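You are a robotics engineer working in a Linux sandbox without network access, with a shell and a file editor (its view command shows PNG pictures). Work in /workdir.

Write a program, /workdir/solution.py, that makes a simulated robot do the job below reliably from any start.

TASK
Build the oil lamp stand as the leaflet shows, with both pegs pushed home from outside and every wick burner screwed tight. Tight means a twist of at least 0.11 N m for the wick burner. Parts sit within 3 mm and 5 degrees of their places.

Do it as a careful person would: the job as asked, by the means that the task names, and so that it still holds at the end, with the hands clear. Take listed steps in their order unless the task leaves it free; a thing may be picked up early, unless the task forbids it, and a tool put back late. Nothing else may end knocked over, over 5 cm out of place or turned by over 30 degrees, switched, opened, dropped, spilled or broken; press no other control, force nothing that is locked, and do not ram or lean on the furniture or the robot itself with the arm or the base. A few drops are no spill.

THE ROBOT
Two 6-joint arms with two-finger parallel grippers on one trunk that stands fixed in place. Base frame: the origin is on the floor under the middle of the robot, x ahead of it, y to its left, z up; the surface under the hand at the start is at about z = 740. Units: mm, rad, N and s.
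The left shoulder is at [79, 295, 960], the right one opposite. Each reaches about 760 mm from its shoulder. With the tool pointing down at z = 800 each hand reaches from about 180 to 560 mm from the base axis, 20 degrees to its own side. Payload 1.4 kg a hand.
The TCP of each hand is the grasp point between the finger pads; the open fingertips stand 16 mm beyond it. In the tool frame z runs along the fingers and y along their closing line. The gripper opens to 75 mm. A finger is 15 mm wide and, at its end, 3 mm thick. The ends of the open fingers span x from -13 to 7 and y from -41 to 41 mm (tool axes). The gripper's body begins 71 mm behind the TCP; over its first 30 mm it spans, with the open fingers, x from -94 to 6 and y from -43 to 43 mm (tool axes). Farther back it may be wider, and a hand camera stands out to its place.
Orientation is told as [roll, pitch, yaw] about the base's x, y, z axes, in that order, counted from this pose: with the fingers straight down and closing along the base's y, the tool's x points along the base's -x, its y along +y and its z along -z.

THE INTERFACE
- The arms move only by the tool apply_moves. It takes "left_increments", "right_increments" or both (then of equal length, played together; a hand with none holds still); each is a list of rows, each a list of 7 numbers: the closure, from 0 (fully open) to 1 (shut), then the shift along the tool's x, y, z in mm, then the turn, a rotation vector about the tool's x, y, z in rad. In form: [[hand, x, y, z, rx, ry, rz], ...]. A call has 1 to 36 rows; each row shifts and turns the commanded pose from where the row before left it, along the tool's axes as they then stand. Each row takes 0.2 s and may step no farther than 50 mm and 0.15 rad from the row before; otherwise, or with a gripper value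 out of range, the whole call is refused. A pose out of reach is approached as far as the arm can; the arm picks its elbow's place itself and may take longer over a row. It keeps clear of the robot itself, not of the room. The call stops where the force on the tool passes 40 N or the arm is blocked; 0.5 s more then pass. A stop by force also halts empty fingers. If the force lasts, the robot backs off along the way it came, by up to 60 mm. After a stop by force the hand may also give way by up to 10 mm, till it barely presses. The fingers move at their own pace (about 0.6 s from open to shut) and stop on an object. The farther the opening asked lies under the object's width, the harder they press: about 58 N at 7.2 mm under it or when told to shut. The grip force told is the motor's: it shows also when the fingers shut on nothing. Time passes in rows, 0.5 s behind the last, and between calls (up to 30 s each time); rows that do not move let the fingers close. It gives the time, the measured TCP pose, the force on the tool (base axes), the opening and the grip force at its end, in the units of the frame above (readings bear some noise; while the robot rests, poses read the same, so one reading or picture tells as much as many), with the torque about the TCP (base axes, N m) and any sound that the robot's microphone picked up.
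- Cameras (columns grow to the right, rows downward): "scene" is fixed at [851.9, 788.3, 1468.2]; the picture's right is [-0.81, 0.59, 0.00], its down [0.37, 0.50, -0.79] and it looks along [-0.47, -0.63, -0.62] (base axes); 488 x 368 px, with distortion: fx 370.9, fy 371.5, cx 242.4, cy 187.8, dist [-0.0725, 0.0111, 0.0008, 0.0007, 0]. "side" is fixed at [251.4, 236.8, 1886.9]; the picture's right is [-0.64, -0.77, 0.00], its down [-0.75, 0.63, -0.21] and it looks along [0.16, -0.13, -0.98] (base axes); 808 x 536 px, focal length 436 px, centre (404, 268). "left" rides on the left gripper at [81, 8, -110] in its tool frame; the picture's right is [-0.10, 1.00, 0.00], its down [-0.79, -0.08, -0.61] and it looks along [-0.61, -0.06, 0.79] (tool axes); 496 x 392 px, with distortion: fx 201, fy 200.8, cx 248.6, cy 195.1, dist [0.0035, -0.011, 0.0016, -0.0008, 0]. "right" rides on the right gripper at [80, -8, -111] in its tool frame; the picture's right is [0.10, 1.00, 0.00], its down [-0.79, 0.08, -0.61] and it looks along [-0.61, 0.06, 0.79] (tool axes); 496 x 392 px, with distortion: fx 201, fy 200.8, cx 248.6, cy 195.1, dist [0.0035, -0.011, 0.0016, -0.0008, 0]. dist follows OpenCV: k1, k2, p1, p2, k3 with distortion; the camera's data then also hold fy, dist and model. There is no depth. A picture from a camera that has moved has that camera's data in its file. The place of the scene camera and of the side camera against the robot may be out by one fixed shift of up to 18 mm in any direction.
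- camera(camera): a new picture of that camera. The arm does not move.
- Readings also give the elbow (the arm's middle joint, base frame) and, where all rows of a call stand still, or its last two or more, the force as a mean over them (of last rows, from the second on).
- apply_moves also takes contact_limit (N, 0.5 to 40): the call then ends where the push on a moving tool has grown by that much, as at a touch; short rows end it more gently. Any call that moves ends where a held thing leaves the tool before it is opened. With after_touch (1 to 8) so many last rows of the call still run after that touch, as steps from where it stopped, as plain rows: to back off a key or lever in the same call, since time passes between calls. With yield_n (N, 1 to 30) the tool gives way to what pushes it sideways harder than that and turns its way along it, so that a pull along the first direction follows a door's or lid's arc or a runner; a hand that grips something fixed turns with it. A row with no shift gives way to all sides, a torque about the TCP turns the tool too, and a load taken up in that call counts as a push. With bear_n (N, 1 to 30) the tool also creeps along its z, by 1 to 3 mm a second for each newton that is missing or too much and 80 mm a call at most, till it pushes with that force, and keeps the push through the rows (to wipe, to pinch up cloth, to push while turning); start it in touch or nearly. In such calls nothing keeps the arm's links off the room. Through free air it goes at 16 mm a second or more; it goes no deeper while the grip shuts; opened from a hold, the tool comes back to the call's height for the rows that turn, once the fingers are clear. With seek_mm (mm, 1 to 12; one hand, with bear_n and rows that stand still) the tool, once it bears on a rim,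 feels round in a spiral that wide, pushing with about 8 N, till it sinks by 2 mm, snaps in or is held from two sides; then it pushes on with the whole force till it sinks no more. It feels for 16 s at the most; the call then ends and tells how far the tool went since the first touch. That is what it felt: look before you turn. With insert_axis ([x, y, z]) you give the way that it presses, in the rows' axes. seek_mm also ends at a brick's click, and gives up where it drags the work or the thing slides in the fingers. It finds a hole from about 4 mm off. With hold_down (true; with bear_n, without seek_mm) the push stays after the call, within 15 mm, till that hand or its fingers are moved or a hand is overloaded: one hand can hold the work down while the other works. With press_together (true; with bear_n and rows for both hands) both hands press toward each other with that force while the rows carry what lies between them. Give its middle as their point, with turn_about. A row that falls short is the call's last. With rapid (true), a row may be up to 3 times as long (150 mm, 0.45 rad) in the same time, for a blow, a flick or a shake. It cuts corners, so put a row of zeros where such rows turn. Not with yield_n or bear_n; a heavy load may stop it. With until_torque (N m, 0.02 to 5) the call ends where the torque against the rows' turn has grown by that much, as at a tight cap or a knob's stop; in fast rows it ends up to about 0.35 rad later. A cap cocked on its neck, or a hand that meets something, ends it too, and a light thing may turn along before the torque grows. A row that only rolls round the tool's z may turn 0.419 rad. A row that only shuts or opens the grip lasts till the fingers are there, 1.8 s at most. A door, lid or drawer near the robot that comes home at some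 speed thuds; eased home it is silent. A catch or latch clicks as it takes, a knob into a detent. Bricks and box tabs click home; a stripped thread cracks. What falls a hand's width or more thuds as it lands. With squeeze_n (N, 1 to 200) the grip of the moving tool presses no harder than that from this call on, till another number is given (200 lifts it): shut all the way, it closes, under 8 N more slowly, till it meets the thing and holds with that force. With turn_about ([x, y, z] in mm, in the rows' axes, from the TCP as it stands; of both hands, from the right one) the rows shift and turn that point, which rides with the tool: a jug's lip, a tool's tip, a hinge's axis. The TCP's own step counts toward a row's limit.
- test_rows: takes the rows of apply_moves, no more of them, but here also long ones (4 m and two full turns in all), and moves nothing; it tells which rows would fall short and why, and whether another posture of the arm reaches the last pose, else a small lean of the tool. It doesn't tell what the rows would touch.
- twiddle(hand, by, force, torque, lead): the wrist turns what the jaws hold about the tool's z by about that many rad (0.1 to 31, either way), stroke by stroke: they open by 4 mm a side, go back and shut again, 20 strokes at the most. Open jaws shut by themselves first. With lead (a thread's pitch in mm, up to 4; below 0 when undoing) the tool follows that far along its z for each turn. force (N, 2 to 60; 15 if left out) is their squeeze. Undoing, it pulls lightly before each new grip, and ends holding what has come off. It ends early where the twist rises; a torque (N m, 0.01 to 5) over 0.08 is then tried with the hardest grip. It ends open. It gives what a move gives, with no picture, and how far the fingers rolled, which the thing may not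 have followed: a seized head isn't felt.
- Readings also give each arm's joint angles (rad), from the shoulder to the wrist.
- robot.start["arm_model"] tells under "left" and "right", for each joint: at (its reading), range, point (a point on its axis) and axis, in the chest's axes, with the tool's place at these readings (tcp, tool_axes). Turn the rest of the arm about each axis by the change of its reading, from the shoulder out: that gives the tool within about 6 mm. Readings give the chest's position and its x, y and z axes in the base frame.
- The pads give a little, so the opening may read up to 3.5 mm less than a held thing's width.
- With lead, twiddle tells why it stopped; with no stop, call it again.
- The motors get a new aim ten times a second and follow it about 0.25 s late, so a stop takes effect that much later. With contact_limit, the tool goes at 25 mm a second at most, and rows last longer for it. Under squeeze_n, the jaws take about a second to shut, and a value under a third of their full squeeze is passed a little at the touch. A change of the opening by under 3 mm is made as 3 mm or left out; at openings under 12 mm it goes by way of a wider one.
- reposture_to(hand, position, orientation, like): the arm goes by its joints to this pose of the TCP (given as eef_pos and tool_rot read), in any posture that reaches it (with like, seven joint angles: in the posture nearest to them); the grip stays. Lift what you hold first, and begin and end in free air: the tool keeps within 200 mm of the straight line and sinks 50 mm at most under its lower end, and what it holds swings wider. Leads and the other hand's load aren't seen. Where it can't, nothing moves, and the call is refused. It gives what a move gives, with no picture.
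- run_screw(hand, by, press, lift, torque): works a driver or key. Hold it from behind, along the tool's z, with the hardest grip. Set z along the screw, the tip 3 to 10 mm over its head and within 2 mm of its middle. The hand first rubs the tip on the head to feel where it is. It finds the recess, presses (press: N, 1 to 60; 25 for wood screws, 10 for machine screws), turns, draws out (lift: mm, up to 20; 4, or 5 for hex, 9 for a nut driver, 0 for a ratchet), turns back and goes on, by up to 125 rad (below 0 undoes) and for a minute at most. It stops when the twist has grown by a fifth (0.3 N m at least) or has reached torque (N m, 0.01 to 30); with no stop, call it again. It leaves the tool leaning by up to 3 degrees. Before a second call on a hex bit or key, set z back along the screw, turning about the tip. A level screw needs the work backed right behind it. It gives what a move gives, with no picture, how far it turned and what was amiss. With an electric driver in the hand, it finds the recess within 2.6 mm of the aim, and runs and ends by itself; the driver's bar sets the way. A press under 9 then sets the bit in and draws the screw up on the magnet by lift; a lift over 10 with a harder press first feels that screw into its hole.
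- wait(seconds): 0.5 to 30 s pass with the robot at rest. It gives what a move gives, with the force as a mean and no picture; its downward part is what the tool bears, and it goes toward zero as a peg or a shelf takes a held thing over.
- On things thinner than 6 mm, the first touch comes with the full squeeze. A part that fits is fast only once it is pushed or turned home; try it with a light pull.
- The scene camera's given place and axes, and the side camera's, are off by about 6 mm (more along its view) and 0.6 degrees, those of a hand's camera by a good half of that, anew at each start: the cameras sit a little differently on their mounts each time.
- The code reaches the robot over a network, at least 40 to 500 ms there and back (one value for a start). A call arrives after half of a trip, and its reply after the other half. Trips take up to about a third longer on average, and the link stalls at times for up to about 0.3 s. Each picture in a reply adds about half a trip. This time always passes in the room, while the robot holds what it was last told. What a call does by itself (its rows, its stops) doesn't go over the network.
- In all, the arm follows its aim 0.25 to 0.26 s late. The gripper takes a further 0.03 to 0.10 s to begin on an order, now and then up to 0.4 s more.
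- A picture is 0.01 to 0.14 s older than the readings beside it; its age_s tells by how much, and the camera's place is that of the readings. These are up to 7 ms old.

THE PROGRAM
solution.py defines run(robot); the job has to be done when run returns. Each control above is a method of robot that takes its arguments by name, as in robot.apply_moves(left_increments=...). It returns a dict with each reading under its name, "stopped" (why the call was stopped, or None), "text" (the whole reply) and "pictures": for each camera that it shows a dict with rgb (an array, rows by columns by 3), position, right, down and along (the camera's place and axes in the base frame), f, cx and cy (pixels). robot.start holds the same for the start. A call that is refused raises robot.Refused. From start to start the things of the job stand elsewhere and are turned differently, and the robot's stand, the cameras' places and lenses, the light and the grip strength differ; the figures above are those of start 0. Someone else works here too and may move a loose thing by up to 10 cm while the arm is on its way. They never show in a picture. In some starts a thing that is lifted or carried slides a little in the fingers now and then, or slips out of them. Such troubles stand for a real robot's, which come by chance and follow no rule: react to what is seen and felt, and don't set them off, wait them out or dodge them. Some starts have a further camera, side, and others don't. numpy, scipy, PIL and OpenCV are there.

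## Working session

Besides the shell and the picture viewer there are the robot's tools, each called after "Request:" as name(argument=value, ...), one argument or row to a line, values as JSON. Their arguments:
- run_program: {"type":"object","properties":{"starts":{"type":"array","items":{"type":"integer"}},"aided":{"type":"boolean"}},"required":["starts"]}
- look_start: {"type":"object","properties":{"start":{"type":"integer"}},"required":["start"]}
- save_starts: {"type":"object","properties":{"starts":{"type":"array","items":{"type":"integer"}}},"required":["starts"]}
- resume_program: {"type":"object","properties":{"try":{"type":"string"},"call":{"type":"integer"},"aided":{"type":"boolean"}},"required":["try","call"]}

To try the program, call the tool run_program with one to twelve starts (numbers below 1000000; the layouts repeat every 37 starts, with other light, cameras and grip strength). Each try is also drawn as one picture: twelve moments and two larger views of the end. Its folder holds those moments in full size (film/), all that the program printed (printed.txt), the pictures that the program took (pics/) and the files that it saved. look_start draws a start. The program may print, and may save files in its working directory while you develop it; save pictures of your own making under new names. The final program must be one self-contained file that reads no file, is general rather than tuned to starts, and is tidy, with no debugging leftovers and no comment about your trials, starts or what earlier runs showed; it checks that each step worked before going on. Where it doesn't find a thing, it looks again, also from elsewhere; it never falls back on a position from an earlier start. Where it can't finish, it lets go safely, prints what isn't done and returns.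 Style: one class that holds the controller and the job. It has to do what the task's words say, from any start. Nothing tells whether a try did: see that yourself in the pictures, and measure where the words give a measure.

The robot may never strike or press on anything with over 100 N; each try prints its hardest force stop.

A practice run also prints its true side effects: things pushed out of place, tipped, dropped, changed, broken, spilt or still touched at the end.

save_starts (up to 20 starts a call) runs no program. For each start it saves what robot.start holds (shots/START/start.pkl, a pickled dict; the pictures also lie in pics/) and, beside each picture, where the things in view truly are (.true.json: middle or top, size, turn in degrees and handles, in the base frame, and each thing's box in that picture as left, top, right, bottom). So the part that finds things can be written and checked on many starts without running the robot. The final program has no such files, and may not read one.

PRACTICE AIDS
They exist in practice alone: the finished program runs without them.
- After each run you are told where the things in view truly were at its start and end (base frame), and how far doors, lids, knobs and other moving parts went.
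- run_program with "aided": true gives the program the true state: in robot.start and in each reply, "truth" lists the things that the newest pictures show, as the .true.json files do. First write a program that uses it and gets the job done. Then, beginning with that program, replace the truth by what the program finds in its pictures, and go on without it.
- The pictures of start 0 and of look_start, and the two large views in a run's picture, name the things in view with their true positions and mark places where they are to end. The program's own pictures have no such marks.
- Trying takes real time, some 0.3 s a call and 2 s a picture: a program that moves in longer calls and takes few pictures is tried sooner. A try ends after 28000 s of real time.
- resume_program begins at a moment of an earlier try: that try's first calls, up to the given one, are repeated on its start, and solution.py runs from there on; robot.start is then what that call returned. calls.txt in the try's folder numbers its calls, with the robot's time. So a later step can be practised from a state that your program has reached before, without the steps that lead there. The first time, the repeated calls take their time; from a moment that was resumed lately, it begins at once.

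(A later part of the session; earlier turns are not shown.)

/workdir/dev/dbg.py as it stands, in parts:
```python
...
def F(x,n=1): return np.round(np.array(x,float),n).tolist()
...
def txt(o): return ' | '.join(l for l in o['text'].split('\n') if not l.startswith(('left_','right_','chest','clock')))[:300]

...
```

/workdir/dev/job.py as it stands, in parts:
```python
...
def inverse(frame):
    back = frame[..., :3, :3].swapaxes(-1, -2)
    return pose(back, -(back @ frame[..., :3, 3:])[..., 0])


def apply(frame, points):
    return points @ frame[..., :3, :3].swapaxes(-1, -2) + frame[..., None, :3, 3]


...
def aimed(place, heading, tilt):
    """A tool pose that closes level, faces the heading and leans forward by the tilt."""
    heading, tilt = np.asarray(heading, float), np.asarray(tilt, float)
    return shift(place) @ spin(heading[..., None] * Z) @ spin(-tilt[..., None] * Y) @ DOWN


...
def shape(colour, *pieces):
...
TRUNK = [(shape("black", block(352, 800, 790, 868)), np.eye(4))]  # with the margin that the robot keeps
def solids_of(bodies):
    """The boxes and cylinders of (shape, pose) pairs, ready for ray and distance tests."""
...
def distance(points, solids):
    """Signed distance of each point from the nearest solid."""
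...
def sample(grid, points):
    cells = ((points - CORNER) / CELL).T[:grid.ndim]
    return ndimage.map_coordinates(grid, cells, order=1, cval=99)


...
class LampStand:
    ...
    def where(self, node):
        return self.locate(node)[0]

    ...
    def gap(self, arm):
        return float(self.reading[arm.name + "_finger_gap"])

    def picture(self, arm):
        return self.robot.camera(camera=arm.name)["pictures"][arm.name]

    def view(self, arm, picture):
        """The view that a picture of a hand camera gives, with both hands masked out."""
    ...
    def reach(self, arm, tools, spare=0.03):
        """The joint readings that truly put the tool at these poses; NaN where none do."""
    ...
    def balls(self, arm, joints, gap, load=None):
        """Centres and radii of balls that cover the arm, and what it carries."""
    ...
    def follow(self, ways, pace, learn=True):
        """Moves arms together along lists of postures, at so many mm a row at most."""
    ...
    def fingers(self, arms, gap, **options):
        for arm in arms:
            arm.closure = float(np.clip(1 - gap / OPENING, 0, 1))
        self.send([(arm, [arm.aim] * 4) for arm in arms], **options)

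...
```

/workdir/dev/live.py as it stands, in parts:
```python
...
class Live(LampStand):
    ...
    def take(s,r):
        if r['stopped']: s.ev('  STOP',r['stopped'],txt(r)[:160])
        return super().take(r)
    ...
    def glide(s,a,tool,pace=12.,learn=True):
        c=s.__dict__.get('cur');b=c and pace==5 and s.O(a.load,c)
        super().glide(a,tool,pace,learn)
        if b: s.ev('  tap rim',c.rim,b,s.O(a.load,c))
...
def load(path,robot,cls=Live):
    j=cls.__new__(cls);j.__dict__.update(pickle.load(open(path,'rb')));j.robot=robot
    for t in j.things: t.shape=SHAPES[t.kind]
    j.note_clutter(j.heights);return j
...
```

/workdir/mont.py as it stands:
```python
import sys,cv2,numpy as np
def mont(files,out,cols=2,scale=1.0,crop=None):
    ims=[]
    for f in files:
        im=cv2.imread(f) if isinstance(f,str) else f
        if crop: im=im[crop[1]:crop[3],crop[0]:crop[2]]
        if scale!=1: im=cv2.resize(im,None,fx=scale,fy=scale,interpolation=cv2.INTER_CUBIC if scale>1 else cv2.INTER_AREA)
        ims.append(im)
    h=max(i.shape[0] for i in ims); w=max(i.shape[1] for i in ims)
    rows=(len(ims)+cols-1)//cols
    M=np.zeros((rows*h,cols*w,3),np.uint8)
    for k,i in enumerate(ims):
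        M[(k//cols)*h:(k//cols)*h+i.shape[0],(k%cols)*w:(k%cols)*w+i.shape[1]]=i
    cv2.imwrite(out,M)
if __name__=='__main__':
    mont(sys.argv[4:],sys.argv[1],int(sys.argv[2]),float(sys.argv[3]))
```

View /workdir/v/m.png

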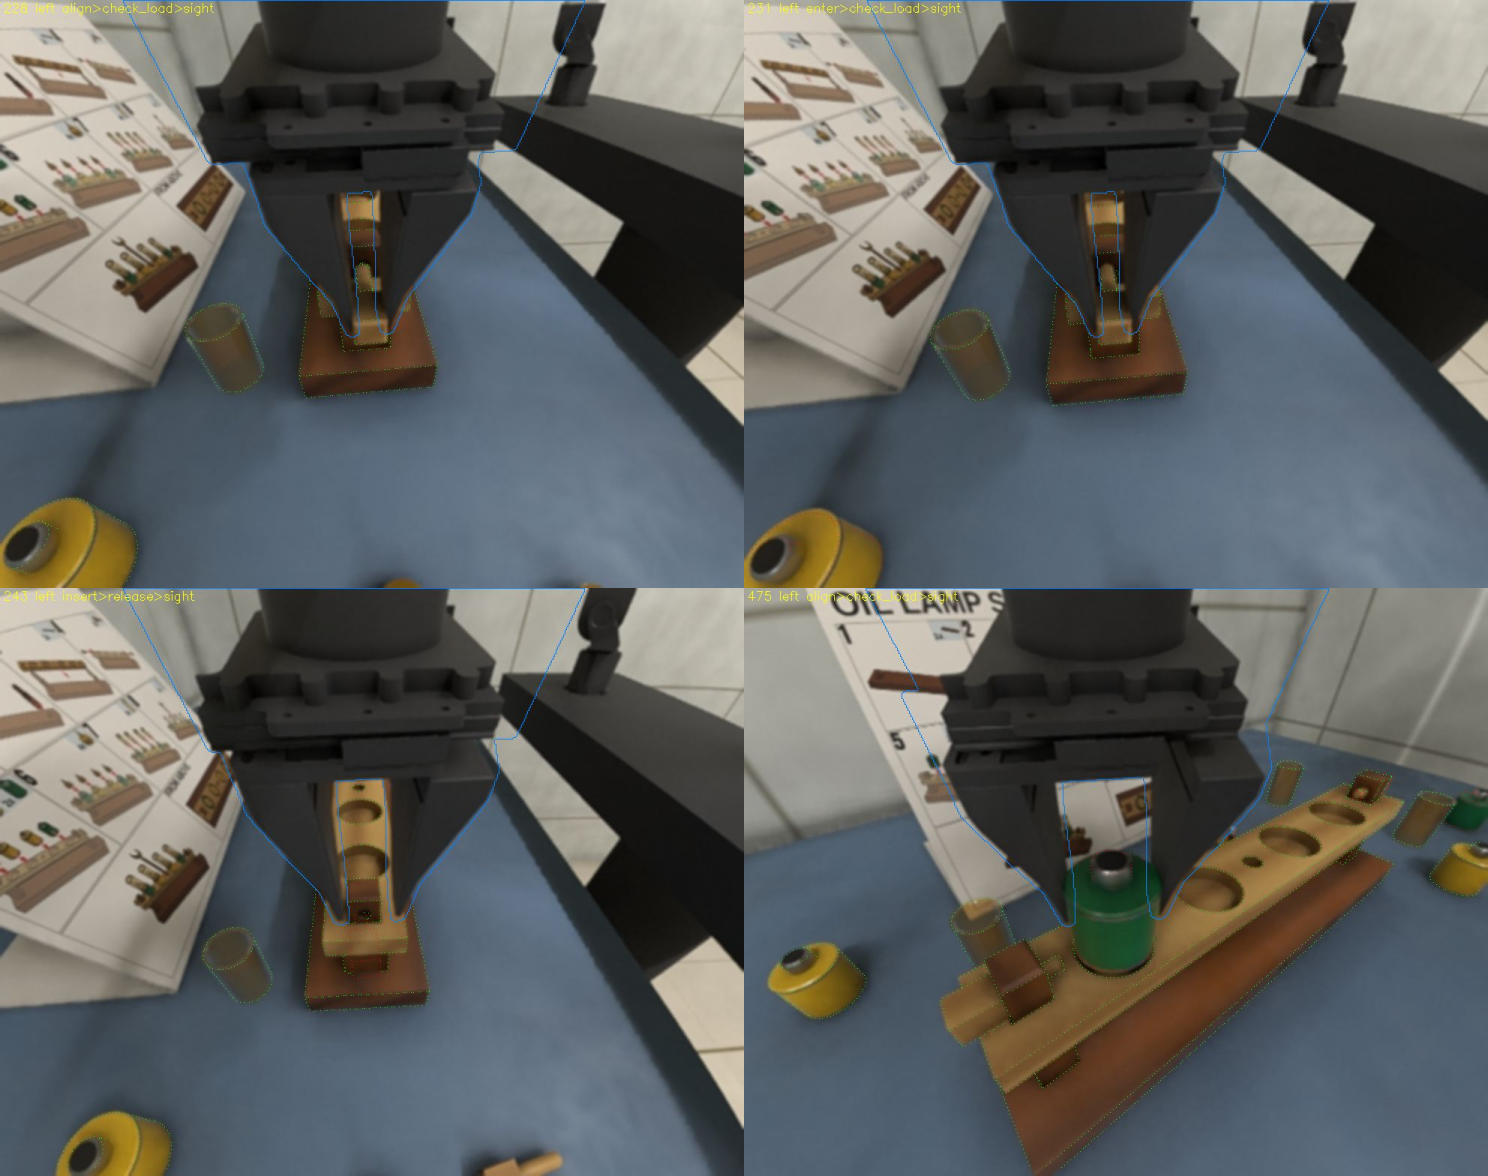

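```bash
cd /workdir && f() { grep -v "  look\|  relax\| CK " runs/$1/ev.txt | cut -c1-180; }; f 026_start6 | head -75; echo ------; f 026_start27 | head -60
```

```text
  34   70.3 map 0 156 0
  34   70.3 survey 19 missing []
  34   70.3 err [2.9, 5.3, 3.0, 2.8, 1.2, 1.0, 1.3, 2.7, 3.7, 1.8, 4.3, 2.1, 2.7, 2.6, 2.3, 2.0]
  34   70.3 MOVE post[429.0, -466.0, 740.0] right -> seat [462.0, -206.0, 748.0] w 24 tilt 10 10
  42   97.1   shut [23.2] [24]
  50  110.2   tap rim 22 [-0.4, -0.3, 26.1, -0.1, 0.1, -0.0] [-0.7, -1.3, 16.1, -0.3, 0.2, -0.2]
  52  113.1   sink -3.0 [-0.4, -1.3, 15.6, -0.2, 0.0, -0.1] [-0.6, -1.6, -0.8, -0.5, 0.0, -0.2] [0.1, 0.1, 4.5]
  56  118.5   confirm post [-0.4, -1.6, -0.8, -0.7, 0.1, -0.5] [-0.4, -1.6, -0.8, -0.7, 0.1, -0.5]
  56  118.5 MOVE post[439.0, 265.0, 740.0] left -> seat [473.0, 149.0, 748.0] w 36 tilt 10 10
  66  140.4   shut [35.2] [36]
  86  168.8   tap rim 22 [-0.6, -0.6, 26.1, 0.0, 0.0, 0.1] [0.8, 0.9, 20.9, 0.1, 0.0, 0.1]
  88  170.9   sink 26 [-1.2, 2.1, 22.4, 0.1, 0.2, 0.1] [-1.4, 0.3, 24.9, -0.1, 0.3, 0.1] [1.8, -1.2, -2.4]
 101  186.7   tap rim 22 [-0.5, 0.7, 25.4, 0.1, 0.1, -0.3] [-0.6, -2.0, 20.0, -0.6, 0.1, 0.0]
 102  194.0   feel [-0.6, -2.0, 20.0, -0.6, 0.1, 0.0] [-0.1, -1.2, 17.1, -0.3, 0.3, -0.1]
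 104  197.1   sink -3.0 [-0.6, 0.3, 16.8, -0.3, 0.4, -0.2] [-1.0, -0.9, 0.5, -0.6, 0.5, -0.2] [1.1, 0.3, 1.8]
 108  202.3   confirm post [-0.9, -0.3, 0.6, 0.1, -0.5, 0.1] [-0.9, -0.3, 0.6, 0.1, -0.5, 0.1]
 108  202.3 RAIL
 127  239.7   shut [55.6, 55.6] [56, 56]
 130  241.8   rail [[59.7, 105.3, -57.9], [57.0, 149.5, -57.6]] 0.1 [[0.5, 0.4, -4.4], [0.2, -0.4, -2.8]]
 134  254.2   rail [[1.3, 2.3, 56.4], [1.3, 4.0, 56.1]] 0.6 [[-5.9, 2.4, -2.2], [-5.1, -1.5, -2.4]]
 137  257.2   rail [[-0.0, 1.7, 44.5], [-0.0, 1.6, 44.3]] 0.2 [[1.7, -0.3, 0.9], [-1.7, 1.0, 0.9]]
 140  259.7   rail [[0.5, 1.2, 44.3], [0.5, 1.2, 44.2]] 0.2 [[-2.0, 2.0, -1.3], [-6.0, -0.3, -2.1]]
 143  262.2   rail [[-0.0, 1.2, 44.9], [-0.0, 1.2, 44.2]] 0.1 [[-3.6, 1.8, -1.7], [-3.7, -0.5, -1.9]]
 146  264.7   rail [[0.2, 1.0, 44.6], [0.2, 1.0, 44.3]] 0.0 [[-4.2, 2.6, -1.6], [-4.4, -0.9, -1.1]]
 149  267.7   rail [[0.9, -0.2, 35.0], [0.9, 0.9, 37.5]] 0.0 [[0.2, -0.6, 0.7], [-2.2, 0.6, 0.0]]
 152  271.1   rail [[-0.2, 0.6, 20.3], [-0.3, 1.6, 18.6]] 0.3 [[1.8, -0.2, 1.6], [-0.6, -0.6, 0.9]]
 155  274.4   rail [[0.0, -0.1, 6.5], [0.0, 2.0, 6.1]] 0.1 [[1.7, 0.2, -0.1], [-1.9, -0.2, 1.7]]
 158  277.3   rail [[0.8, -1.4, 0.3], [0.8, 0.7, 0.3]] -0.1 [[2.1, -0.5, 2.3], [-0.4, -0.1, 4.1]]
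 165  288.4   confirm rail [0.9, -0.2, 0.7, -0.0, 0.0, 0.2] [0.9, -0.2, 0.7, -0.0, 0.0, 0.2]
 165  288.4 MOVE peg[245.0, -22.0, 748.0] right -> seat [462.0, -199.0, 844.0] w 16 tilt 0 0
 175  312.1   shut [15.2] [16]
 191  335.9   tap rim 30 [0.2, -0.3, 33.7, 0.0, -0.0, 0.0] [0.6, -0.1, 25.5, -0.2, 0.4, 0.2]
 193  338.8   sink 9 [0.9, -0.2, 25.8, -0.1, 0.3, 0.3] [1.2, -0.3, 20.6, -0.8, 2.6, 0.5] [-4.2, -5.0, 1.7]
 195  342.1   press [(6, -1.4)]
 196  344.2   sink 9 [2.4, -1.4, 22.1, -0.9, 2.9, 0.8] [1.7, -0.3, 21.0, -1.7, 4.8, 0.7] [-3.6, -4.1, -0.4]
 198  347.5   press [(11, 1.8)]
 199  349.5   sink 9 [3.5, -1.9, 19.2, -1.6, 4.6, 0.8] [2.8, -0.7, 19.0, -2.3, 6.0, 0.9] [-4.1, -5.2, -0.6]
 207  363.7   confirm peg [0.8, -0.2, 15.1, -3.6, 13.6, 2.4] [1.0, -0.2, 15.7, -3.6, 13.4, 2.4]
 207  363.7 SETBACK Setback the peg does not sit right advance>carry_out>insert>confirm
 207  363.7 RECOVER
 210  369.0   missing []
 210  369.0 MOVE peg[463.0, -201.0, 844.0] right -> seat [463.0, -198.0, 843.0] w 16 tilt 7 20
 214  375.3   LOSE peg[480.0, -192.0, 846.0] check
 214  375.3 SETBACK Setback the peg is not where it was advance>carry_out>pick>approach>check
 214  375.3 RECOVER
 221  392.6   missing []
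 221  392.6 MOVE peg[228.0, 66.0, 748.0] left -> seat [474.0, 141.0, 846.0] w 16 tilt 10 10
 230  416.2   shut [15.2] [16]
 246  440.2   tap rim 30 [0.4, -0.1, 34.1, -0.0, -0.0, 0.0] [0.3, 0.2, 24.2, -0.2, 0.1, 0.3]
 248  443.3   sink 9 [-0.2, 0.9, 24.2, -0.3, 0.3, 0.2] [-0.1, 0.2, 13.3, -0.5, -0.0, 0.1] [-4.5, 4.0, 0.3]
 252  449.5   LOSE chimney[574.0, 228.0, 740.0] weed
 252  449.5   LOSE burner[503.0, 290.0, 740.0] weed
 252  449.5   confirm peg [0.1, 0.2, 13.9, -0.6, 0.1, 0.2] [0.1, 0.2, 13.9, -0.6, 0.1, 0.2]
 252  449.5 MOVE chimney[465.0, -327.0, 740.0] right -> stop [295.0, -30.0, 740.0] w 38 tilt 10 10
 261  475.0   shut [37.6] [38]
 273  495.8 MOVE peg[443.0, -306.0, 748.0] right -> seat [463.0, -197.0, 843.0] w 16 tilt 20 20
 275  502.5   LOSE yellow[619.0, 369.0, 740.0] weed
 285  517.8 SETBACK Setback the hand does not get to the peg advance>carry_out>pick>approach
 285  517.8 RECOVER
 301  561.9   missing []
 301  561.9 MOVE peg[442.0, -306.0, 748.0] right -> seat [463.0, -197.0, 843.0] w 16 tilt 20 20
 314  587.5 SETBACK Setback the hand does not get to the peg advance>carry_out>pick>approach
 314  587.5 RECOVER
 317  592.3   missing []
 317  592.3 MOVE peg[442.0, -306.0, 748.0] right -> seat [463.0, -197.0, 843.0] w 16 tilt 20 20
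 319  594.4   LOSE yellow[619.0, 367.0, 740.0] weed
 329  609.1 SETBACK Setback the hand does not get to the peg advance>carry_out>pick>approach
 329  609.1 RECOVER
 338  628.7   missing []
 338  628.7 MOVE peg[442.0, -306.0, 748.0] right -> seat [463.0, -197.0, 843.0] w 16 tilt 20 20
 351  653.8 SETBACK Setback the hand does not get to the peg advance>carry_out>pick>approach
 351  653.8 RECOVER
 354  658.6   missing []
 354  658.6 MOVE peg[442.0, -306.0, 748.0] right -> seat [463.0, -197.0, 843.0] w 16 tilt 20 20
 356  660.7   LOSE yellow[620.0, 367.0, 740.0] weed
------
  35   49.4   LOSE burner[406.0, 446.0, 740.0] weed
  35   49.4   LOSE burner[406.0, 445.0, 740.0] weed
  35   71.9 map 0 132 2
  41   96.1 survey 19 missing []
  41   96.1 err [2.9, 6.3, 2.2, 3.2, 2.1, 1.1, 5.1, 3.0, 3.5, 2.5, 3.3, 3.3, 3.6, 3.4, 2.2, 2.8]
  41   96.1 MOVE post[318.0, 224.0, 740.0] right -> seat [403.0, -226.0, 748.0] w 24 tilt 30 30
  50  123.7   shut [23.5] [24]
  60  143.3   tap rim 22 [-0.2, 0.2, 26.7, 0.4, -0.0, -0.2] [0.4, -0.0, 20.0, -0.0, 0.1, 0.3]
  62  145.8   sink 26 [1.1, -1.3, 21.0, 0.0, -0.0, 0.3] [0.1, -1.9, 24.8, 0.2, -0.0, 0.0] [0.3, 0.1, -2.7]
  69  155.5   tap rim 22 [-0.1, 0.1, 27.3, 0.3, -0.2, -0.1] [-0.3, -1.7, 15.7, -0.2, -0.1, -0.1]
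  71  159.3   sink -3.0 [0.1, -2.6, 16.6, -0.2, -0.2, -0.1] [-0.2, -2.5, 0.4, -0.2, -0.2, -0.1] [-2.2, -0.4, 6.7]
  75  165.9   confirm post [-0.1, -2.2, -0.0, -0.2, -0.0, -0.1] [-0.1, -2.2, -0.0, -0.2, -0.0, -0.1]
  75  165.9 MOVE post[399.0, -314.0, 740.0] right -> seat [402.0, 131.0, 748.0] w 36 tilt 20 20
  83  183.8   shut [35.4] [36]
 106  221.6   tap rim 22 [-0.9, 0.1, 25.3, -0.0, 0.1, 0.2] [0.3, 0.7, 14.0, 0.0, -0.1, 0.1]
 108  224.6   sink -3.0 [0.1, 0.3, 14.5, 0.1, 0.1, 0.1] [0.7, 0.4, 0.9, 0.0, -0.0, 0.1] [-3.4, -5.1, 2.9]
 112  230.1   confirm post [0.6, 0.4, -0.0, 0.5, -0.0, 0.0] [0.6, 0.4, -0.0, 0.5, -0.0, 0.0]
 112  230.1 RAIL
 129  274.2   shut [56.0, 55.7] [56, 56]
 132  276.4   rail [[27.4, 106.9, -59.0], [27.2, 93.8, -60.1]] 0.3 [[0.5, 0.5, -3.0], [-1.0, 1.1, -2.4]]
 135  285.3   rail [[-0.5, 0.7, 56.4], [-0.5, -0.0, 54.4]] 0.1 [[-3.7, 1.6, -1.4], [-4.3, -1.7, -2.3]]
 138  288.4   rail [[0.2, 0.9, 43.4], [0.2, 1.2, 45.5]] 0.1 [[-0.3, 0.8, 0.9], [0.1, -0.4, 1.5]]
 141  291.1   rail [[1.0, 0.8, 43.9], [1.0, 0.2, 44.9]] 0.1 [[2.3, 0.2, 1.1], [-4.8, -3.2, -1.8]]
 144  293.7   rail [[-1.3, -0.7, 47.0], [-1.3, 0.5, 45.2]] 0.1 [[1.4, 0.3, 0.6], [-1.4, -0.8, -2.6]]
 147  296.4   rail [[0.9, 0.1, 44.6], [0.9, -0.3, 44.8]] -0.0 [[-4.3, 2.5, -1.7], [2.2, 0.1, 0.3]]
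 150  299.7   rail [[-0.4, -0.9, 35.0], [-0.4, 1.2, 35.7]] -0.0 [[0.7, 2.6, 1.5], [-0.8, -0.9, 1.1]]
 153  302.9   rail [[0.3, 0.0, 20.3], [0.3, 1.2, 20.0]] 0.2 [[0.1, -0.8, 1.2], [0.0, -1.1, 1.7]]
 156  306.3   rail [[0.2, -0.1, 4.9], [0.2, 1.5, 4.3]] 0.2 [[-0.5, 0.2, 0.9], [-0.1, -0.6, 0.7]]
 159  309.3   rail [[0.3, -1.0, 0.2], [0.3, 0.7, -0.2]] 0.1 [[0.8, 1.0, 4.3], [-1.6, -0.4, 4.1]]
 166  320.8   confirm rail [0.5, -0.1, 0.9, 0.2, 0.1, 0.2] [0.5, -0.1, 0.9, 0.2, 0.1, 0.2]
 166  320.8 MOVE peg[236.0, -204.0, 748.0] right -> seat [403.0, -218.0, 845.0] w 16 tilt 0 0
 176  348.3   shut [15.1] [16]
 197  383.2   tap rim 30 [1.0, -0.4, 34.9, -0.0, 0.0, -0.0] [-0.2, -1.0, 25.3, -0.4, 0.0, 0.3]
 199  386.3   sink 9 [-0.7, -0.8, 25.0, -0.5, 1.7, 0.1] [-1.5, -0.3, 9.7, -0.8, 1.7, -0.1] [-3.9, -1.5, -0.2]
 203  392.1   confirm peg [-1.6, -0.4, 10.5, -0.9, 0.6, -0.2] [-1.6, -0.4, 10.5, -0.9, 0.6, -0.2]
 203  392.1 MOVE peg[220.0, -75.0, 748.0] left -> stop [306.0, 435.0, 748.0] w 52 tilt 10 10
 212  420.7   shut [51.0] [52]
 225  446.4 MOVE peg[305.0, 434.0, 748.0] left -> seat [403.0, 122.0, 845.0] w 16 tilt 10 10
 238  467.3 SETBACK Setback the hand does not get to the peg advance>carry_out>pick>approach
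 238  467.3 RECOVER
 241  472.9   missing []
 241  472.9 MOVE peg[305.0, 433.0, 749.0] left -> seat [403.0, 122.0, 845.0] w 16 tilt 9 10
 254  490.7 SETBACK Setback the hand does not get to the peg advance>carry_out>pick>approach
 254  490.7 RECOVER
 257  496.4   missing []
 257  496.4 MOVE peg[305.0, 433.0, 748.0] left -> seat [403.0, 122.0, 845.0] w 16 tilt 9 10
 264  507.2   LOSE chimney[286.0, 304.0, 740.0] weed
 270  514.7 SETBACK Setback the hand does not get to the peg advance>carry_out>pick>approach
 270  514.7 RECOVER
 281  542.2   missing []
 281  542.2 MOVE peg[305.0, 433.0, 748.0] left -> seat [403.0, 122.0, 844.0] w 16 tilt 10 10
 294  561.1 SETBACK Setback the hand does not get to the peg advance>carry_out>pick>approach
 294  561.1 RECOVER
 297  566.7   missing []
 297  566.7 MOVE peg[305.0, 433.0, 748.0] left -> seat [403.0, 122.0, 844.0] w 16 tilt 10 10
 310  584.5 SETBACK Setback the hand does not get to the peg advance>carry_out>pick>approach
 310  584.5 RECOVER
 313  590.1   missing []
 313  590.1 MOVE peg[305.0, 433.0, 748.0] left -> seat [403.0, 122.0, 844.0] w 16 tilt 10 10
 320  600.7   LOSE chimney[286.0, 304.0, 740.0] weed
```

```bash
cd /workdir && awk '$1>=215 && $1<=241' runs/026_start27/ev.txt | cut -c1-200; awk '$1>=273 && $1<=286' runs/026_start6/ev.txt | cut -c1-200;awk '$1>=190 && $1<=207' runs/026_start6/ev.txt | grep look| cut -c1-200
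```

```text
 215  423.1   look l check_load>sight 5/0   load peg sup0.82 n71 col0.97 w0.81 step[0.1, -0.1, -0.1, -0.0, -0.0, -0.1]
 218  435.2   look l check_load>sight 3/0   load peg sup1.00 n71 col0.81 w1.00 step[0.1, 0.0, 0.0, -0.1, -0.0, -0.0]
 220  437.4   look l check_load>sight 3/0   load peg sup0.93 n71 col0.82 w0.91 step[0.0, -0.0, 0.0, -0.1, -0.0, 0.0]
 222  442.2   relax l release [-6.0, 24.0, 12.0, -24.0, 3.0, 7.0]
 225  446.4   look l release>sight 4/0  
 225  446.4 CK 225
 225  446.4 MOVE peg[305.0, 434.0, 748.0] left -> seat [403.0, 122.0, 845.0] w 16 tilt 10 10
 227  452.0   look l check>sight 9/0  
 229  455.7   look l check>sight 6/1 ['chimney:0.52/0.83/0.33'] 
 230  459.3   relax l follow [6.0, 19.0, 12.0, -27.0, 10.0, 8.0]
 232  460.3   look l pick>approach 6/1 ['chimney:0.36/0.81/0.36'] 
 233  461.8   relax l follow [12.0, 71.0, 18.0, -84.0, 12.0, 12.0]
 235  464.0   relax l follow [11.0, 71.0, 18.0, -83.0, 10.0, 10.0]
 237  466.2   relax l follow [9.0, 71.0, 18.0, -83.0, 10.0, 9.0]
 238  467.3 SETBACK Setback the hand does not get to the peg advance>carry_out>pick>approach
 238  467.3 RECOVER
 238  467.3   relax l let_go [-1.0, -2.0, -1.0, -1.0, -3.0, -3.0]
 240  472.0   relax r let_go [0.0, -13.0, 3.0, 0.0, -7.0, 8.0]
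 241  472.9   missing []
 241  472.9 CK 241
 241  472.9 MOVE peg[305.0, 433.0, 749.0] left -> seat [403.0, 122.0, 845.0] w 16 tilt 9 10
 273  495.8   look r release>sight 3/0  
 273  495.8 CK 273
 273  495.8 MOVE peg[443.0, -306.0, 748.0] right -> seat [463.0, -197.0, 843.0] w 16 tilt 20 20
 275  502.5   LOSE yellow[619.0, 369.0, 740.0] weed
 275  502.5   look r check>sight 10/1  
 277  505.7   look r check>sight 8/1 ['base:0.56/0.58/0.15'] 
 279  508.8   look r pick>approach 7/0  
 280  511.4   relax r follow [21.0, 55.0, -5.0, -40.0, 11.0, 15.0]
 282  514.1   relax r follow [21.0, 51.0, 18.0, -33.0, 12.0, 10.0]
 284  516.8   relax r follow [21.0, 51.0, 19.0, -32.0, 13.0, 10.0]
 285  517.8 SETBACK Setback the hand does not get to the peg advance>carry_out>pick>approach
 285  517.8 RECOVER
 285  517.8   relax l let_go [-2.0, -14.0, 9.0, -12.0, -6.0, 11.0]
 286  518.7   relax r let_go [4.0, 4.0, -2.0, -10.0, -1.0, -0.0]
 192  335.9   look r check_load>sight 8/2 ['peg:0.48/0.65/0.48', 'finial:0.84/0.97/0.34']  load peg sup0.83 n33 col0.90 w0.81 step[0.0, 0.2, -0.2, 0.1, -0.0, 0.0]
 203  355.0   look r release>sight 7/3 ['peg:0.47/0.75/0.50', 'peg:0.40/0.52/0.36', 'chimney:0.36/0.52/0.40'] 
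 205  359.7   look r confirm>peek 9/1 ['peg:0.17/0.20/0.22'] 
 207  363.7   look r confirm>peek 11/1 ['peg:0.29/0.71/0.17'] 
```

```bash
cd /workdir && python mont.py v/m.png 2 0.75 runs/026_start27/o/232.jpg runs/026_start6/o/279.jpg runs/026_start6/o/192.jpg runs/026_start6/o/203.jpg
```

```text
(no output)
```

View /workdir/v/m.png

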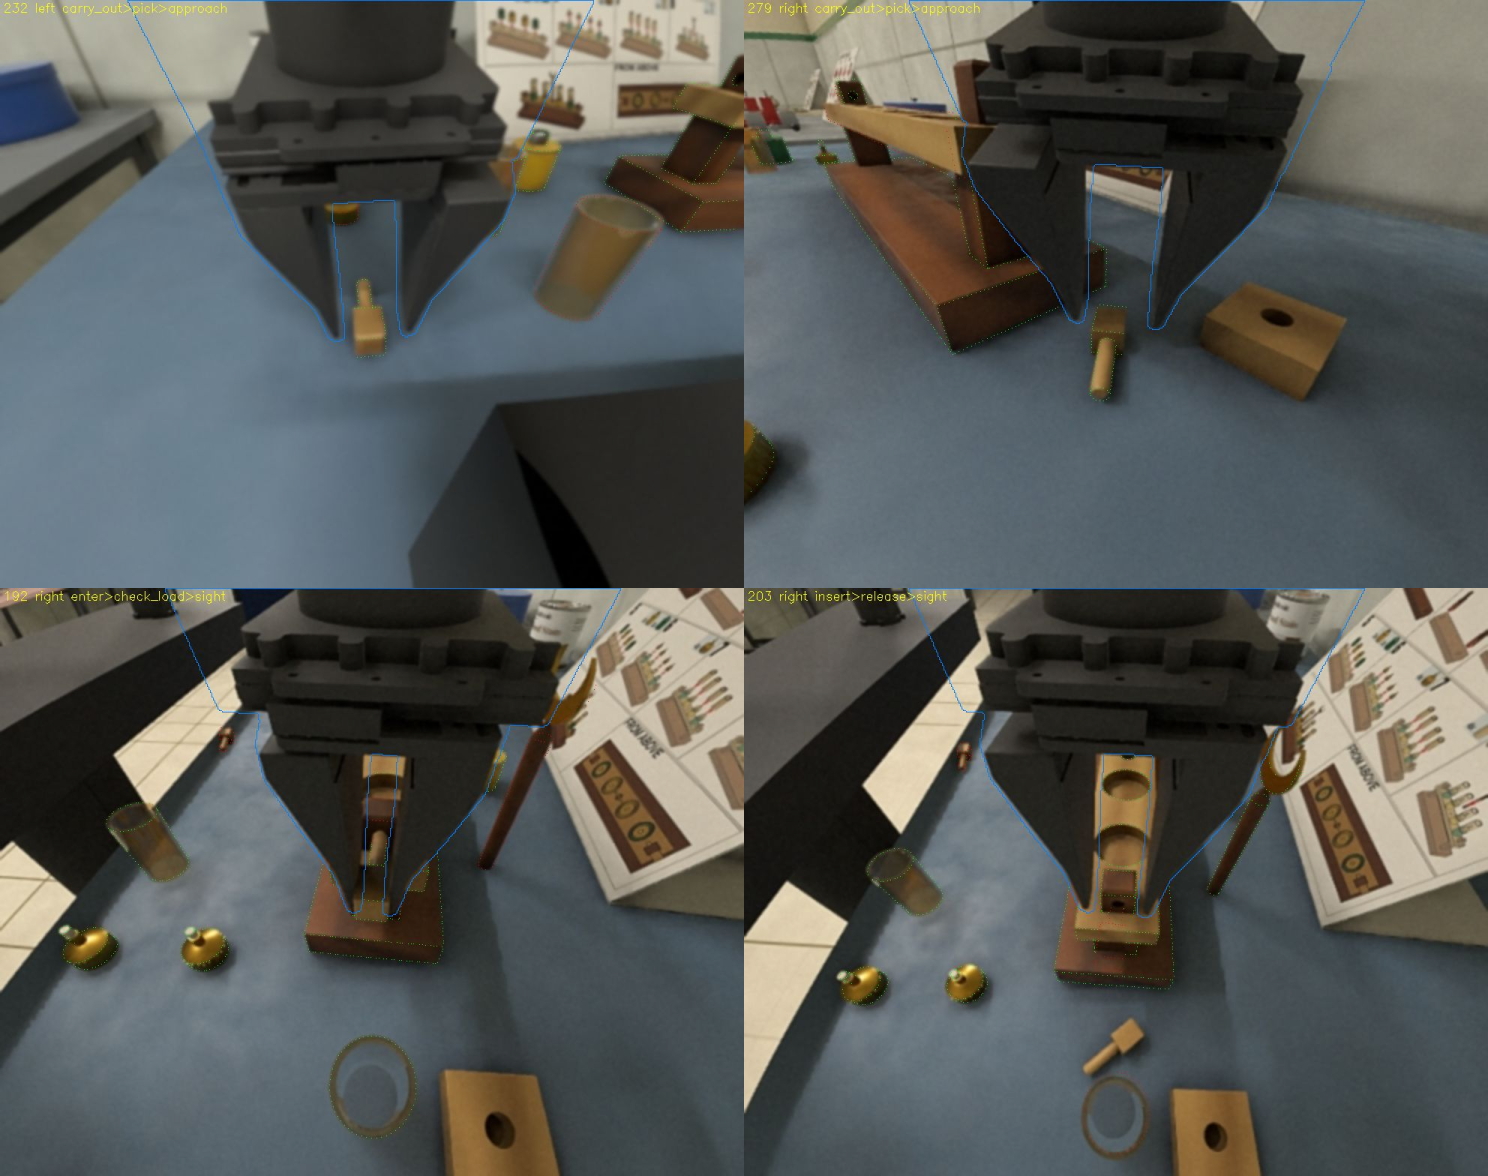

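```bash
cd /workdir/dev && cat > q1.py <<'EOF'
from live import *
def calls(run):
    d=glob.glob(f'/workdir/runs/{run}*')[0];L=[]
    with open(d+'/log.pkl','rb') as f:
        while True:
            try: L.append(pickle.load(f))
            except EOFError: break
    return d,L
def ckload(d,n): return load(glob.glob(f'{d}/ck_{n}_*')[0],None)
if __name__=='__main__':
  for run,ck,ns,side in(('026_start27',241,range(230,239),0),('026_start6',301,range(278,286),1)):
    d,L=calls(run);j=ckload(d,ck);a=j.arms[side]
    for n in ns:
        name,k,o=L[n-1];j.take(o);C,R=j.balls(a,a.joints,j.gap(a))
        out=[]
        for nm,b in [(t.kind,[(t.shape,j.where(t))]) for t in j.things]+[('trunk',TRUNK)]:
            dd=distance(C,solids_of(b))-R
            if dd.min()<15: i=dd.argmin();out.append((nm,round(float(dd.min()),1),F(apply(inverse(j.where(a.tool)),C[i][None])[0],0),R[i]))
        print(n,name,F(j.where(a.tool)[:3,3]),o[a.name+'_force'],o[a.name+'_ft_torque'],out,txt(o)[:150] if name=='apply_moves' else '')
    print(F(j.where(a.tool)[:3,:3],2),F(j.where(a.camera)[:3,3]))
EOF
OMP_NUM_THREADS=1 python q1.py
```

```text
230 apply_moves [256.3, 431.9, 771.7] [-1.0, 0.9, 1.0] [-0.02, 0.05, -0.05] [('peg', 7.6, [6.0, 17.0, 14.0], np.float64(0.0)), ('trunk', 11.2, [98.0, -0.0, -133.0], np.float64(27.0))] left joints allow a turn about the tool's z of: [1.571, -2.443]
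231 reposture_to [256.4, 431.9, 771.9] [-0.3, -0.4, -0.6] [-0.01, -0.02, -0.02] [('peg', 7.6, [6.0, 17.0, 14.0], np.float64(0.0)), ('trunk', 11.2, [98.0, 0.0, -133.0], np.float64(27.0))] Traceback (most recent call last):
  File "/workdir/dev/q1.py", line 14, in <module>
    name,k,o=L[n-1];j.take(o);C,R=j.balls(a,a.joints,j.gap(a))
                    ~~~~~~^^^
  File "/workdir/dev/live.py", line 18, in take
    return super().take(r)
           ~~~~~~~~~~~~^^^
  File "/workdir/dev/job.py", line 1256, in take
    joints = backward(arm.side, self.read_pose(arm.name))
                                ~~~~~~~~~~~~~~^^^^^^^^^^
  File "/workdir/dev/job.py", line 1250, in read_pose
    turn = Rotation.from_euler("xyz", self.reading[name + "_tool_rot"]).as_matrix()
                                      ~~~~~~~~~~~~^^^^^^^^^^^^^^^^^^^^
KeyError: 'left_tool_rot'
```

```bash
cd /workdir/dev && sed -i 's/name,k,o=L\[n-1\];j.take(o)/name,k,o=L[n-1]\n        if name=="camera": continue\n        j.take(o)/' q1.py && OMP_NUM_THREADS=1 python q1.py | sed 's/np.float64//g' | cut -c1-330
```

```text
230 apply_moves [256.3, 431.9, 771.7] [-1.0, 0.9, 1.0] [-0.02, 0.05, -0.05] [('peg', 7.6, [6.0, 17.0, 14.0], (0.0)), ('trunk', 11.2, [98.0, -0.0, -133.0], (27.0))] left joints allow a turn about the tool's z of: [1.571, -2.443]
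231 reposture_to [256.4, 431.9, 771.9] [-0.3, -0.4, -0.6] [-0.01, -0.02, -0.02] [('peg', 7.6, [6.0, 17.0, 14.0], (0.0)), ('trunk', 11.2, [98.0, 0.0, -133.0], (27.0))] 
233 apply_moves [256.8, 432.1, 771.8] [0.4, 0.3, 1.4] [-0.05, 0.05, -0.05] [('peg', 7.8, [6.0, 17.0, 14.0], (0.0)), ('trunk', 11.2, [98.0, 0.0, -133.0], (27.0))] left hand out of reach, approached as far as the arm can: row 1 (row 1: the arm would meet the robot's body; short by 4.0 mm and 0.0 rad) | left joint
234 reposture_to [257.1, 432.1, 772.0] [-0.2, -1.0, -0.8] [0.0, 0.02, -0.01] [('peg', 7.8, [6.0, 17.0, 14.0], (0.0)), ('trunk', 11.0, [98.0, 0.0, -133.0], (27.0))] 
235 apply_moves [257.0, 432.2, 771.9] [0.0, -0.2, 2.3] [-0.03, 0.07, 0.01] [('peg', 7.9, [6.0, 17.0, 14.0], (0.0)), ('trunk', 11.1, [98.0, 0.0, -133.0], (27.0))] left hand out of reach, approached as far as the arm can: row 2 (row 2: the arm would meet the robot's body; short by 5.0 mm and 0.0 rad) | left joint
236 reposture_to [257.1, 432.2, 772.0] [-0.6, -0.2, -0.2] [0.01, -0.04, 0.0] [('peg', 7.9, [6.0, 17.0, 14.0], (0.0)), ('trunk', 11.1, [98.0, 0.0, -133.0], (27.0))] 
237 apply_moves [257.2, 432.0, 771.9] [0.5, 0.4, 1.0] [-0.04, 0.04, -0.03] [('peg', 7.7, [6.0, 17.0, 14.0], (0.0)), ('trunk', 10.9, [98.0, 0.0, -133.0], (27.0))] left hand out of reach, approached as far as the arm can: row 2 (row 2: the arm would meet the robot's body; short by 4.0 mm and 0.0 rad) | left joint
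238 reposture_to [257.2, 432.1, 772.0] [-0.2, -0.3, 0.0] [0.02, 0.01, 0.0] [('peg', 7.8, [6.0, 17.0, 14.0], (0.0)), ('trunk', 11.0, [98.0, 0.0, -133.0], (27.0))] 
[[-0.99, -0.0, 0.16], [-0.01, 1.0, -0.01], [-0.16, -0.01, -0.99]] [158.2, 441.3, 876.7]
278 apply_moves [469.9, -285.9, 772.1] [-4.5, -2.4, 4.1] [0.31, -0.05, 0.08] [('peg', 7.7, [6.0, 18.0, 14.0], (0.0))] right joints allow a turn about the tool's z of: [2.793, -1.396]
280 apply_moves [476.3, -285.2, 769.2] [-5.9, -5.0, 9.4] [0.83, -0.29, 0.17] [('peg', 4.1, [6.0, 18.0, 14.0], (0.0))] right joints allow a turn about the tool's z of: [2.793, -1.396]
281 reposture_to [476.6, -285.7, 770.4] [-2.4, -2.3, 1.2] [0.3, -0.15, 0.02] [('peg', 3.5, [6.0, 18.0, 14.0], (0.0))] 
282 apply_moves [477.0, -285.0, 767.9] [-4.2, -4.3, 9.3] [0.77, -0.19, 0.13] [('peg', 3.9, [6.0, 18.0, 14.0], (0.0))] right joints allow a turn about the tool's z of: [2.793, -1.396]
283 reposture_to [477.5, -286.0, 769.9] [-1.7, -1.2, 3.1] [0.46, -0.25, 0.1] [('peg', 2.7, [6.0, 18.0, 14.0], (0.0))] 
284 apply_moves [477.7, -285.2, 768.1] [-2.5, -4.5, 9.4] [0.67, -0.21, 0.2] [('peg', 3.3, [6.0, 18.0, 14.0], (0.0))] right joints allow a turn about the tool's z of: [2.793, -1.396]
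285 reposture_to [477.7, -285.7, 769.7] [-3.2, -2.2, 2.5] [0.37, -0.17, 0.05] [('peg', 2.8, [6.0, 18.0, 14.0], (0.0))] 
[[-0.73, -0.62, 0.29], [-0.58, 0.78, 0.21], [-0.36, -0.01, -0.93]] [390.5, -361.9, 842.6]
```

```bash
cd /workdir/dev && cat > q2.py <<'EOF'
from q1 import *
d,L=calls('026_start6');j=ckload(d,301);a=j.arms[1]
j.take(L[281][2]);C,R=j.balls(a,a.joints,j.gap(a));T=j.where(a.tool);print(j.gap(a))
for t in j.things:
    if t.kind in('rail','post','base','peg'):
        dd=distance(C,solids_of([(t.shape,j.where(t))]))-R;i=dd.argmin();P=apply(inverse(T)@j.where(t),t.shape.skin);k=np.linalg.norm(P-[-48,46,-57],axis=1).argmin()
        print(j.nm(t),F(dd.min()),F(apply(inverse(T),C[i][None])[0]),R[i],F(P[k]))
print(F(sample(j.clutter,C).min()))
EOF
OMP_NUM_THREADS=1 python q2.py; cd ..; python -c "
import cv2
im=cv2.imread('runs/026_start6/o/279.jpg');cv2.imwrite('v/m.png',im)"; ls runs/026_start6/film
```

```text
35.6
post[473.0, 150.0, 749.0] 356.7 [-82.0, 29.0, -85.0] 16.0 [-265.5, 330.2, 43.0]
base[468.0, -28.0, 740.0] 21.1 [-20.0, 20.3, -3.0] 0.0 [-20.0, 43.6, 5.0]
post[462.0, -205.0, 747.0] 16.8 [-82.0, 29.0, -85.0] 16.0 [-56.6, 62.6, -55.5]
peg[474.0, 144.0, 845.0] 362.3 [-82.0, 29.0, -85.0] 16.0 [-274.0, 337.0, 23.2]
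rail[468.0, -27.0, 818.0] 15.2 [-57.3, 23.6, -54.0] 0.0 [-49.8, 49.4, -54.8]
peg[442.0, -306.0, 748.0] 3.9 [6.0, 17.8, 14.5] 0.0 [-6.4, 14.0, 16.1]
15.0
00_0s.png
01_28s.png
02_53s.png
03_105s.png
04_140s.png
05_175s.png
06_220s.png
07_281s.png
08_347s.png
09_486s.png
10_600s.png
11_734s.png
```

View /workdir/v/m.png

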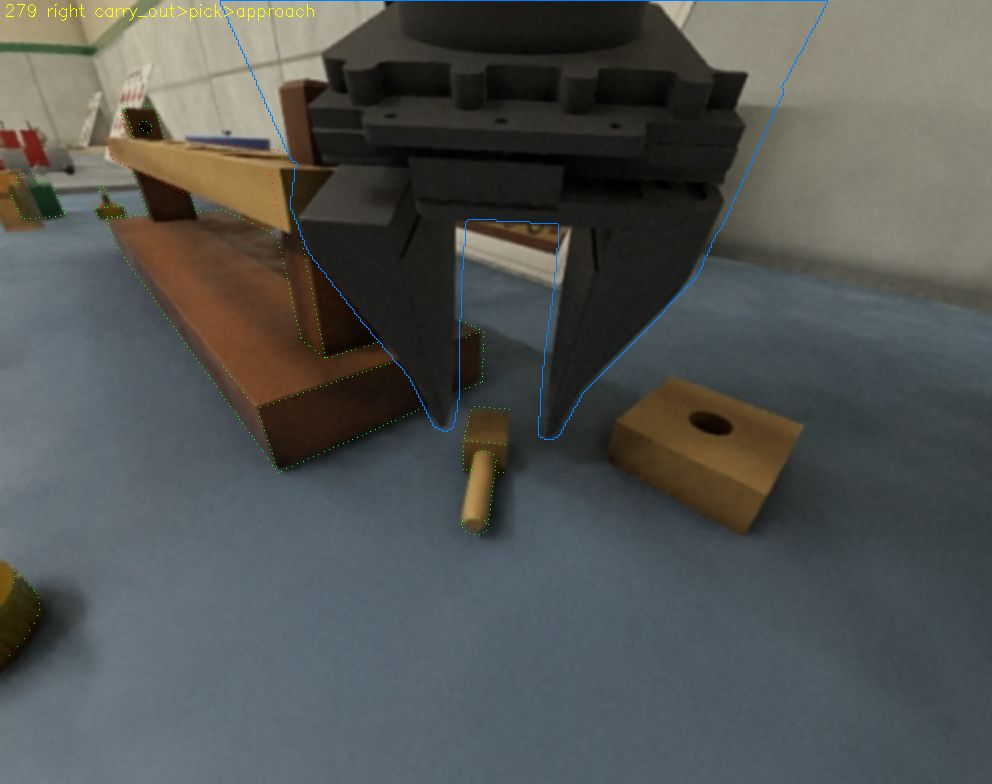

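```bash
cd /workdir && cat > solution.py <<'EOF'
import sys;sys.path[:0]=['/workdir/dev']
from live import *
import live
class H(Live):
    def build(s):
        l,r=s.arms;out=[]
        def shot_(name):
            p=s.picture(l);v=s.view(l,p);out.append((name,p,inverse(s.where(r.tool))@s.where(l.camera),s.gap(r)))
        def go(a,T,gap=None):
            q=s.reach(a,T,spare=0.0)
            if np.isnan(q).any(): print('unreach',a.name,F(T[:3,3]));return False
            if gap is not None: a.closure=1-gap/75
            s.follow([(a,np.array([a.joints,q]))],35);s.glide(a,T);return True
        go(r,aimed([400,-200,1000],0,0));go(l,aimed([400,200,1100],-1.2,1.2))
        go(l,aimed([400,60,1070],-np.pi/2,1.5))
        for h in(0,45,90,-45,-90):
            if go(r,aimed([400,-110,920],np.radians(h),0),36): shot_(f'h{h}')
            if h in(90,-90,0):
                s.fingers([r],0);shot_(f'h{h}s');s.fingers([r],75);shot_(f'h{h}o')
        go(r,aimed([400,-160,980],0,0),36)
        for t in(.8,1.5):
            if go(r,aimed([400,-70,960],np.pi/2,t),36): shot_(f't{t}')
        pickle.dump(out,open('hand.pkl','wb'))
    def finish(s): pass
def run(robot): live.run(robot,H)
EOF
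echo ok
```

```text
ok
```

Request:
resume_program(
  try="026_start2",
  call=169,
)

```text
start 2: the program crashed; ended at 283 s after 0 calls; force stops 0; side effects: none; picture: runs/027_start2/film.png
truly, at the start (base frame, mm): lamp stand base middle [456.0, -8.0, 755.0], turned -88.0 degrees; lamp rail middle [327.0, 12.0, 749.0], turned -87.0 degrees; stand post middle [567.0, 16.0, 796.0], turned -144.0 degrees; locking peg middle [244.0, 170.0, 748.0], turned -94.0 degrees; stand post middle [299.0, -338.0, 796.0], turned -166.0 degrees; locking peg middle [238.0, -9.0, 748.0], turned -83.0 degrees; green oil lamp middle [456.0, 414.0, 766.0], turned 78.0 degrees; glass chimney middle [556.0, 177.0, 771.0], turned 41.0 degrees; yellow oil lamp middle [600.0, 300.0, 766.0], turned -78.0 degrees; glass chimney middle [314.0, 494.0, 771.0], turned 32.0 degrees; yellow oil lamp middle [365.0, -288.0, 766.0], turned 89.0 degrees; glass chimney middle [607.0, -313.0, 771.0], turned 3.0 degrees; green oil lamp middle [407.0, -467.0, 766.0], turned -136.0 degrees; glass chimney middle [434.0, -355.0, 771.0], turned -17.0 degrees; crescent finial middle [274.0, -418.0, 828.0], turned 94.0 degrees; wick burner middle [353.0, 334.0, 757.0], turned 103.0 degrees
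truly, at the end (base frame, mm): lamp stand base middle [456.0, -8.0, 755.0], turned -88.0 degrees; lamp rail middle [456.0, -8.0, 827.0], turned -88.0 degrees; stand post middle [450.0, 170.0, 804.0], turned -88.0 degrees; locking peg middle [244.0, 170.0, 748.0], turned -94.0 degrees; stand post middle [462.0, -186.0, 804.0], turned -88.0 degrees; locking peg middle [238.0, -9.0, 748.0], turned -83.0 degrees; green oil lamp middle [456.0, 414.0, 766.0], turned 78.0 degrees; glass chimney middle [556.0, 177.0, 771.0], turned 41.0 degrees; yellow oil lamp middle [600.0, 300.0, 766.0], turned -78.0 degrees; glass chimney middle [314.0, 494.0, 771.0], turned 32.0 degrees; yellow oil lamp middle [365.0, -288.0, 766.0], turned 89.0 degrees; glass chimney middle [607.0, -313.0, 771.0], turned 3.0 degrees; green oil lamp middle [407.0, -467.0, 766.0], turned -136.0 degrees; glass chimney middle [434.0, -355.0, 771.0], turned -17.0 degrees; crescent finial middle [274.0, -418.0, 828.0], turned 94.0 degrees; wick burner middle [353.0, 334.0, 757.0], turned 103.0 degrees
Traceback (most recent call last):
  File "solution.py", line 25, in run
    def run(robot): live.run(robot,H)
                    ~~~~~~~~^^^^^^^^^
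  File "/workdir/dev/live.py", line 90, in run
    p=min(P,key=lambda p:np.abs(np.subtract(*[r['left_eef_pos']+r['right_eef_pos'] for r in(pickle.load(open(p,'rb'))['reading'],robot.start)])).sum())
ValueError: min() iterable argument is empty
```

```bash
cd /workdir && sed -n '166,172p' runs/026_start2/calls.txt | cut -c1-200; ls runs/026_start2/ck_1*; ls runs/027_start2; head -c 600 runs/027_start2/calls.txt; tail -2 runs/027_start2/calls.txt | cut -c1-200
```

```text
166 280.4 s apply_moves
167 283.0 s apply_moves
168 283.0 s camera
169 283.4 s camera
170 289.6 s apply_moves
171 294.2 s apply_moves
172 294.3 s camera
runs/026_start2/ck_114_215.90.pkl
runs/026_start2/ck_169_283.00.pkl
calls.txt
film
film.png
pics
printed.txt
solution.py
1 4.3 s apply_moves
2 6.5 s apply_moves
3 6.6 s camera
4 8.8 s apply_moves
5 8.8 s camera
6 11.6 s apply_moves
7 11.7 s camera
8 15.3 s apply_moves
9 15.4 s camera
10 18.4 s apply_moves
11 19.1 s reposture_to
12 19.3 s camera
13 23.7 s apply_moves
14 23.7 s camera
15 28.3 s apply_moves
16 28.4 s camera
17 31.2 s apply_moves
18 31.3 s camera
19 33.1 s apply_moves
20 37.6 s apply_moves
21 37.7 s camera
22 39.9 s apply_moves
23 40.0 s camera
24 42.9 s apply_moves
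25 42.9 s camera
26 46.5 s apply_moves
27 46.6 s camera
28 49.6 s apply_moves
29 49.7 s camera
30 54.3 s apply_moves
31 54.3 s camera
3168 283.0 s camera
169 283.4 s camera
```

```bash
cd /workdir && sed -i "s/-c)<.3\]/-c)<12]/" dev/live.py && grep -n "<12" dev/live.py | cut -c1-60
```

```text
89:        P=glob.glob(f'/workdir/runs/*_start{startno()}*/c
```

Request:
resume_program(
  try="026_start2",
  call=169,
)

```text
start 2: the program ran to its end; ended at 352 s after 40 calls; force stops 0; side effects: none; picture: runs/028_start2/film.png
truly, at the start (base frame, mm): lamp stand base middle [456.0, -8.0, 755.0], turned -88.0 degrees; lamp rail middle [327.0, 12.0, 749.0], turned -87.0 degrees; stand post middle [567.0, 16.0, 796.0], turned -144.0 degrees; locking peg middle [244.0, 170.0, 748.0], turned -94.0 degrees; stand post middle [299.0, -338.0, 796.0], turned -166.0 degrees; locking peg middle [238.0, -9.0, 748.0], turned -83.0 degrees; green oil lamp middle [456.0, 414.0, 766.0], turned 78.0 degrees; glass chimney middle [556.0, 177.0, 771.0], turned 41.0 degrees; yellow oil lamp middle [600.0, 300.0, 766.0], turned -78.0 degrees; glass chimney middle [314.0, 494.0, 771.0], turned 32.0 degrees; yellow oil lamp middle [365.0, -288.0, 766.0], turned 89.0 degrees; glass chimney middle [607.0, -313.0, 771.0], turned 3.0 degrees; green oil lamp middle [407.0, -467.0, 766.0], turned -136.0 degrees; glass chimney middle [434.0, -355.0, 771.0], turned -17.0 degrees; crescent finial middle [274.0, -418.0, 828.0], turned 94.0 degrees; wick burner middle [353.0, 334.0, 757.0], turned 103.0 degrees
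truly, at the end (base frame, mm): lamp stand base middle [456.0, -8.0, 755.0], turned -88.0 degrees; lamp rail middle [456.0, -8.0, 827.0], turned -88.0 degrees; stand post middle [450.0, 170.0, 804.0], turned -88.0 degrees; locking peg middle [244.0, 170.0, 748.0], turned -94.0 degrees; stand post middle [462.0, -186.0, 804.0], turned -88.0 degrees; locking peg middle [238.0, -9.0, 748.0], turned -83.0 degrees; green oil lamp middle [456.0, 414.0, 766.0], turned 78.0 degrees; glass chimney middle [556.0, 177.0, 771.0], turned 41.0 degrees; yellow oil lamp middle [600.0, 300.0, 766.0], turned -78.0 degrees; glass chimney middle [314.0, 494.0, 771.0], turned 32.0 degrees; yellow oil lamp middle [365.0, -288.0, 766.0], turned 89.0 degrees; glass chimney middle [607.0, -313.0, 771.0], turned 3.0 degrees; green oil lamp middle [407.0, -467.0, 766.0], turned -136.0 degrees; glass chimney middle [434.0, -355.0, 771.0], turned -17.0 degrees; crescent finial middle [274.0, -418.0, 828.0], turned 94.0 degrees; wick burner middle [353.0, 334.0, 757.0], turned 103.0 degrees
unreach right [400.0, -200.0, 1000.0]
```

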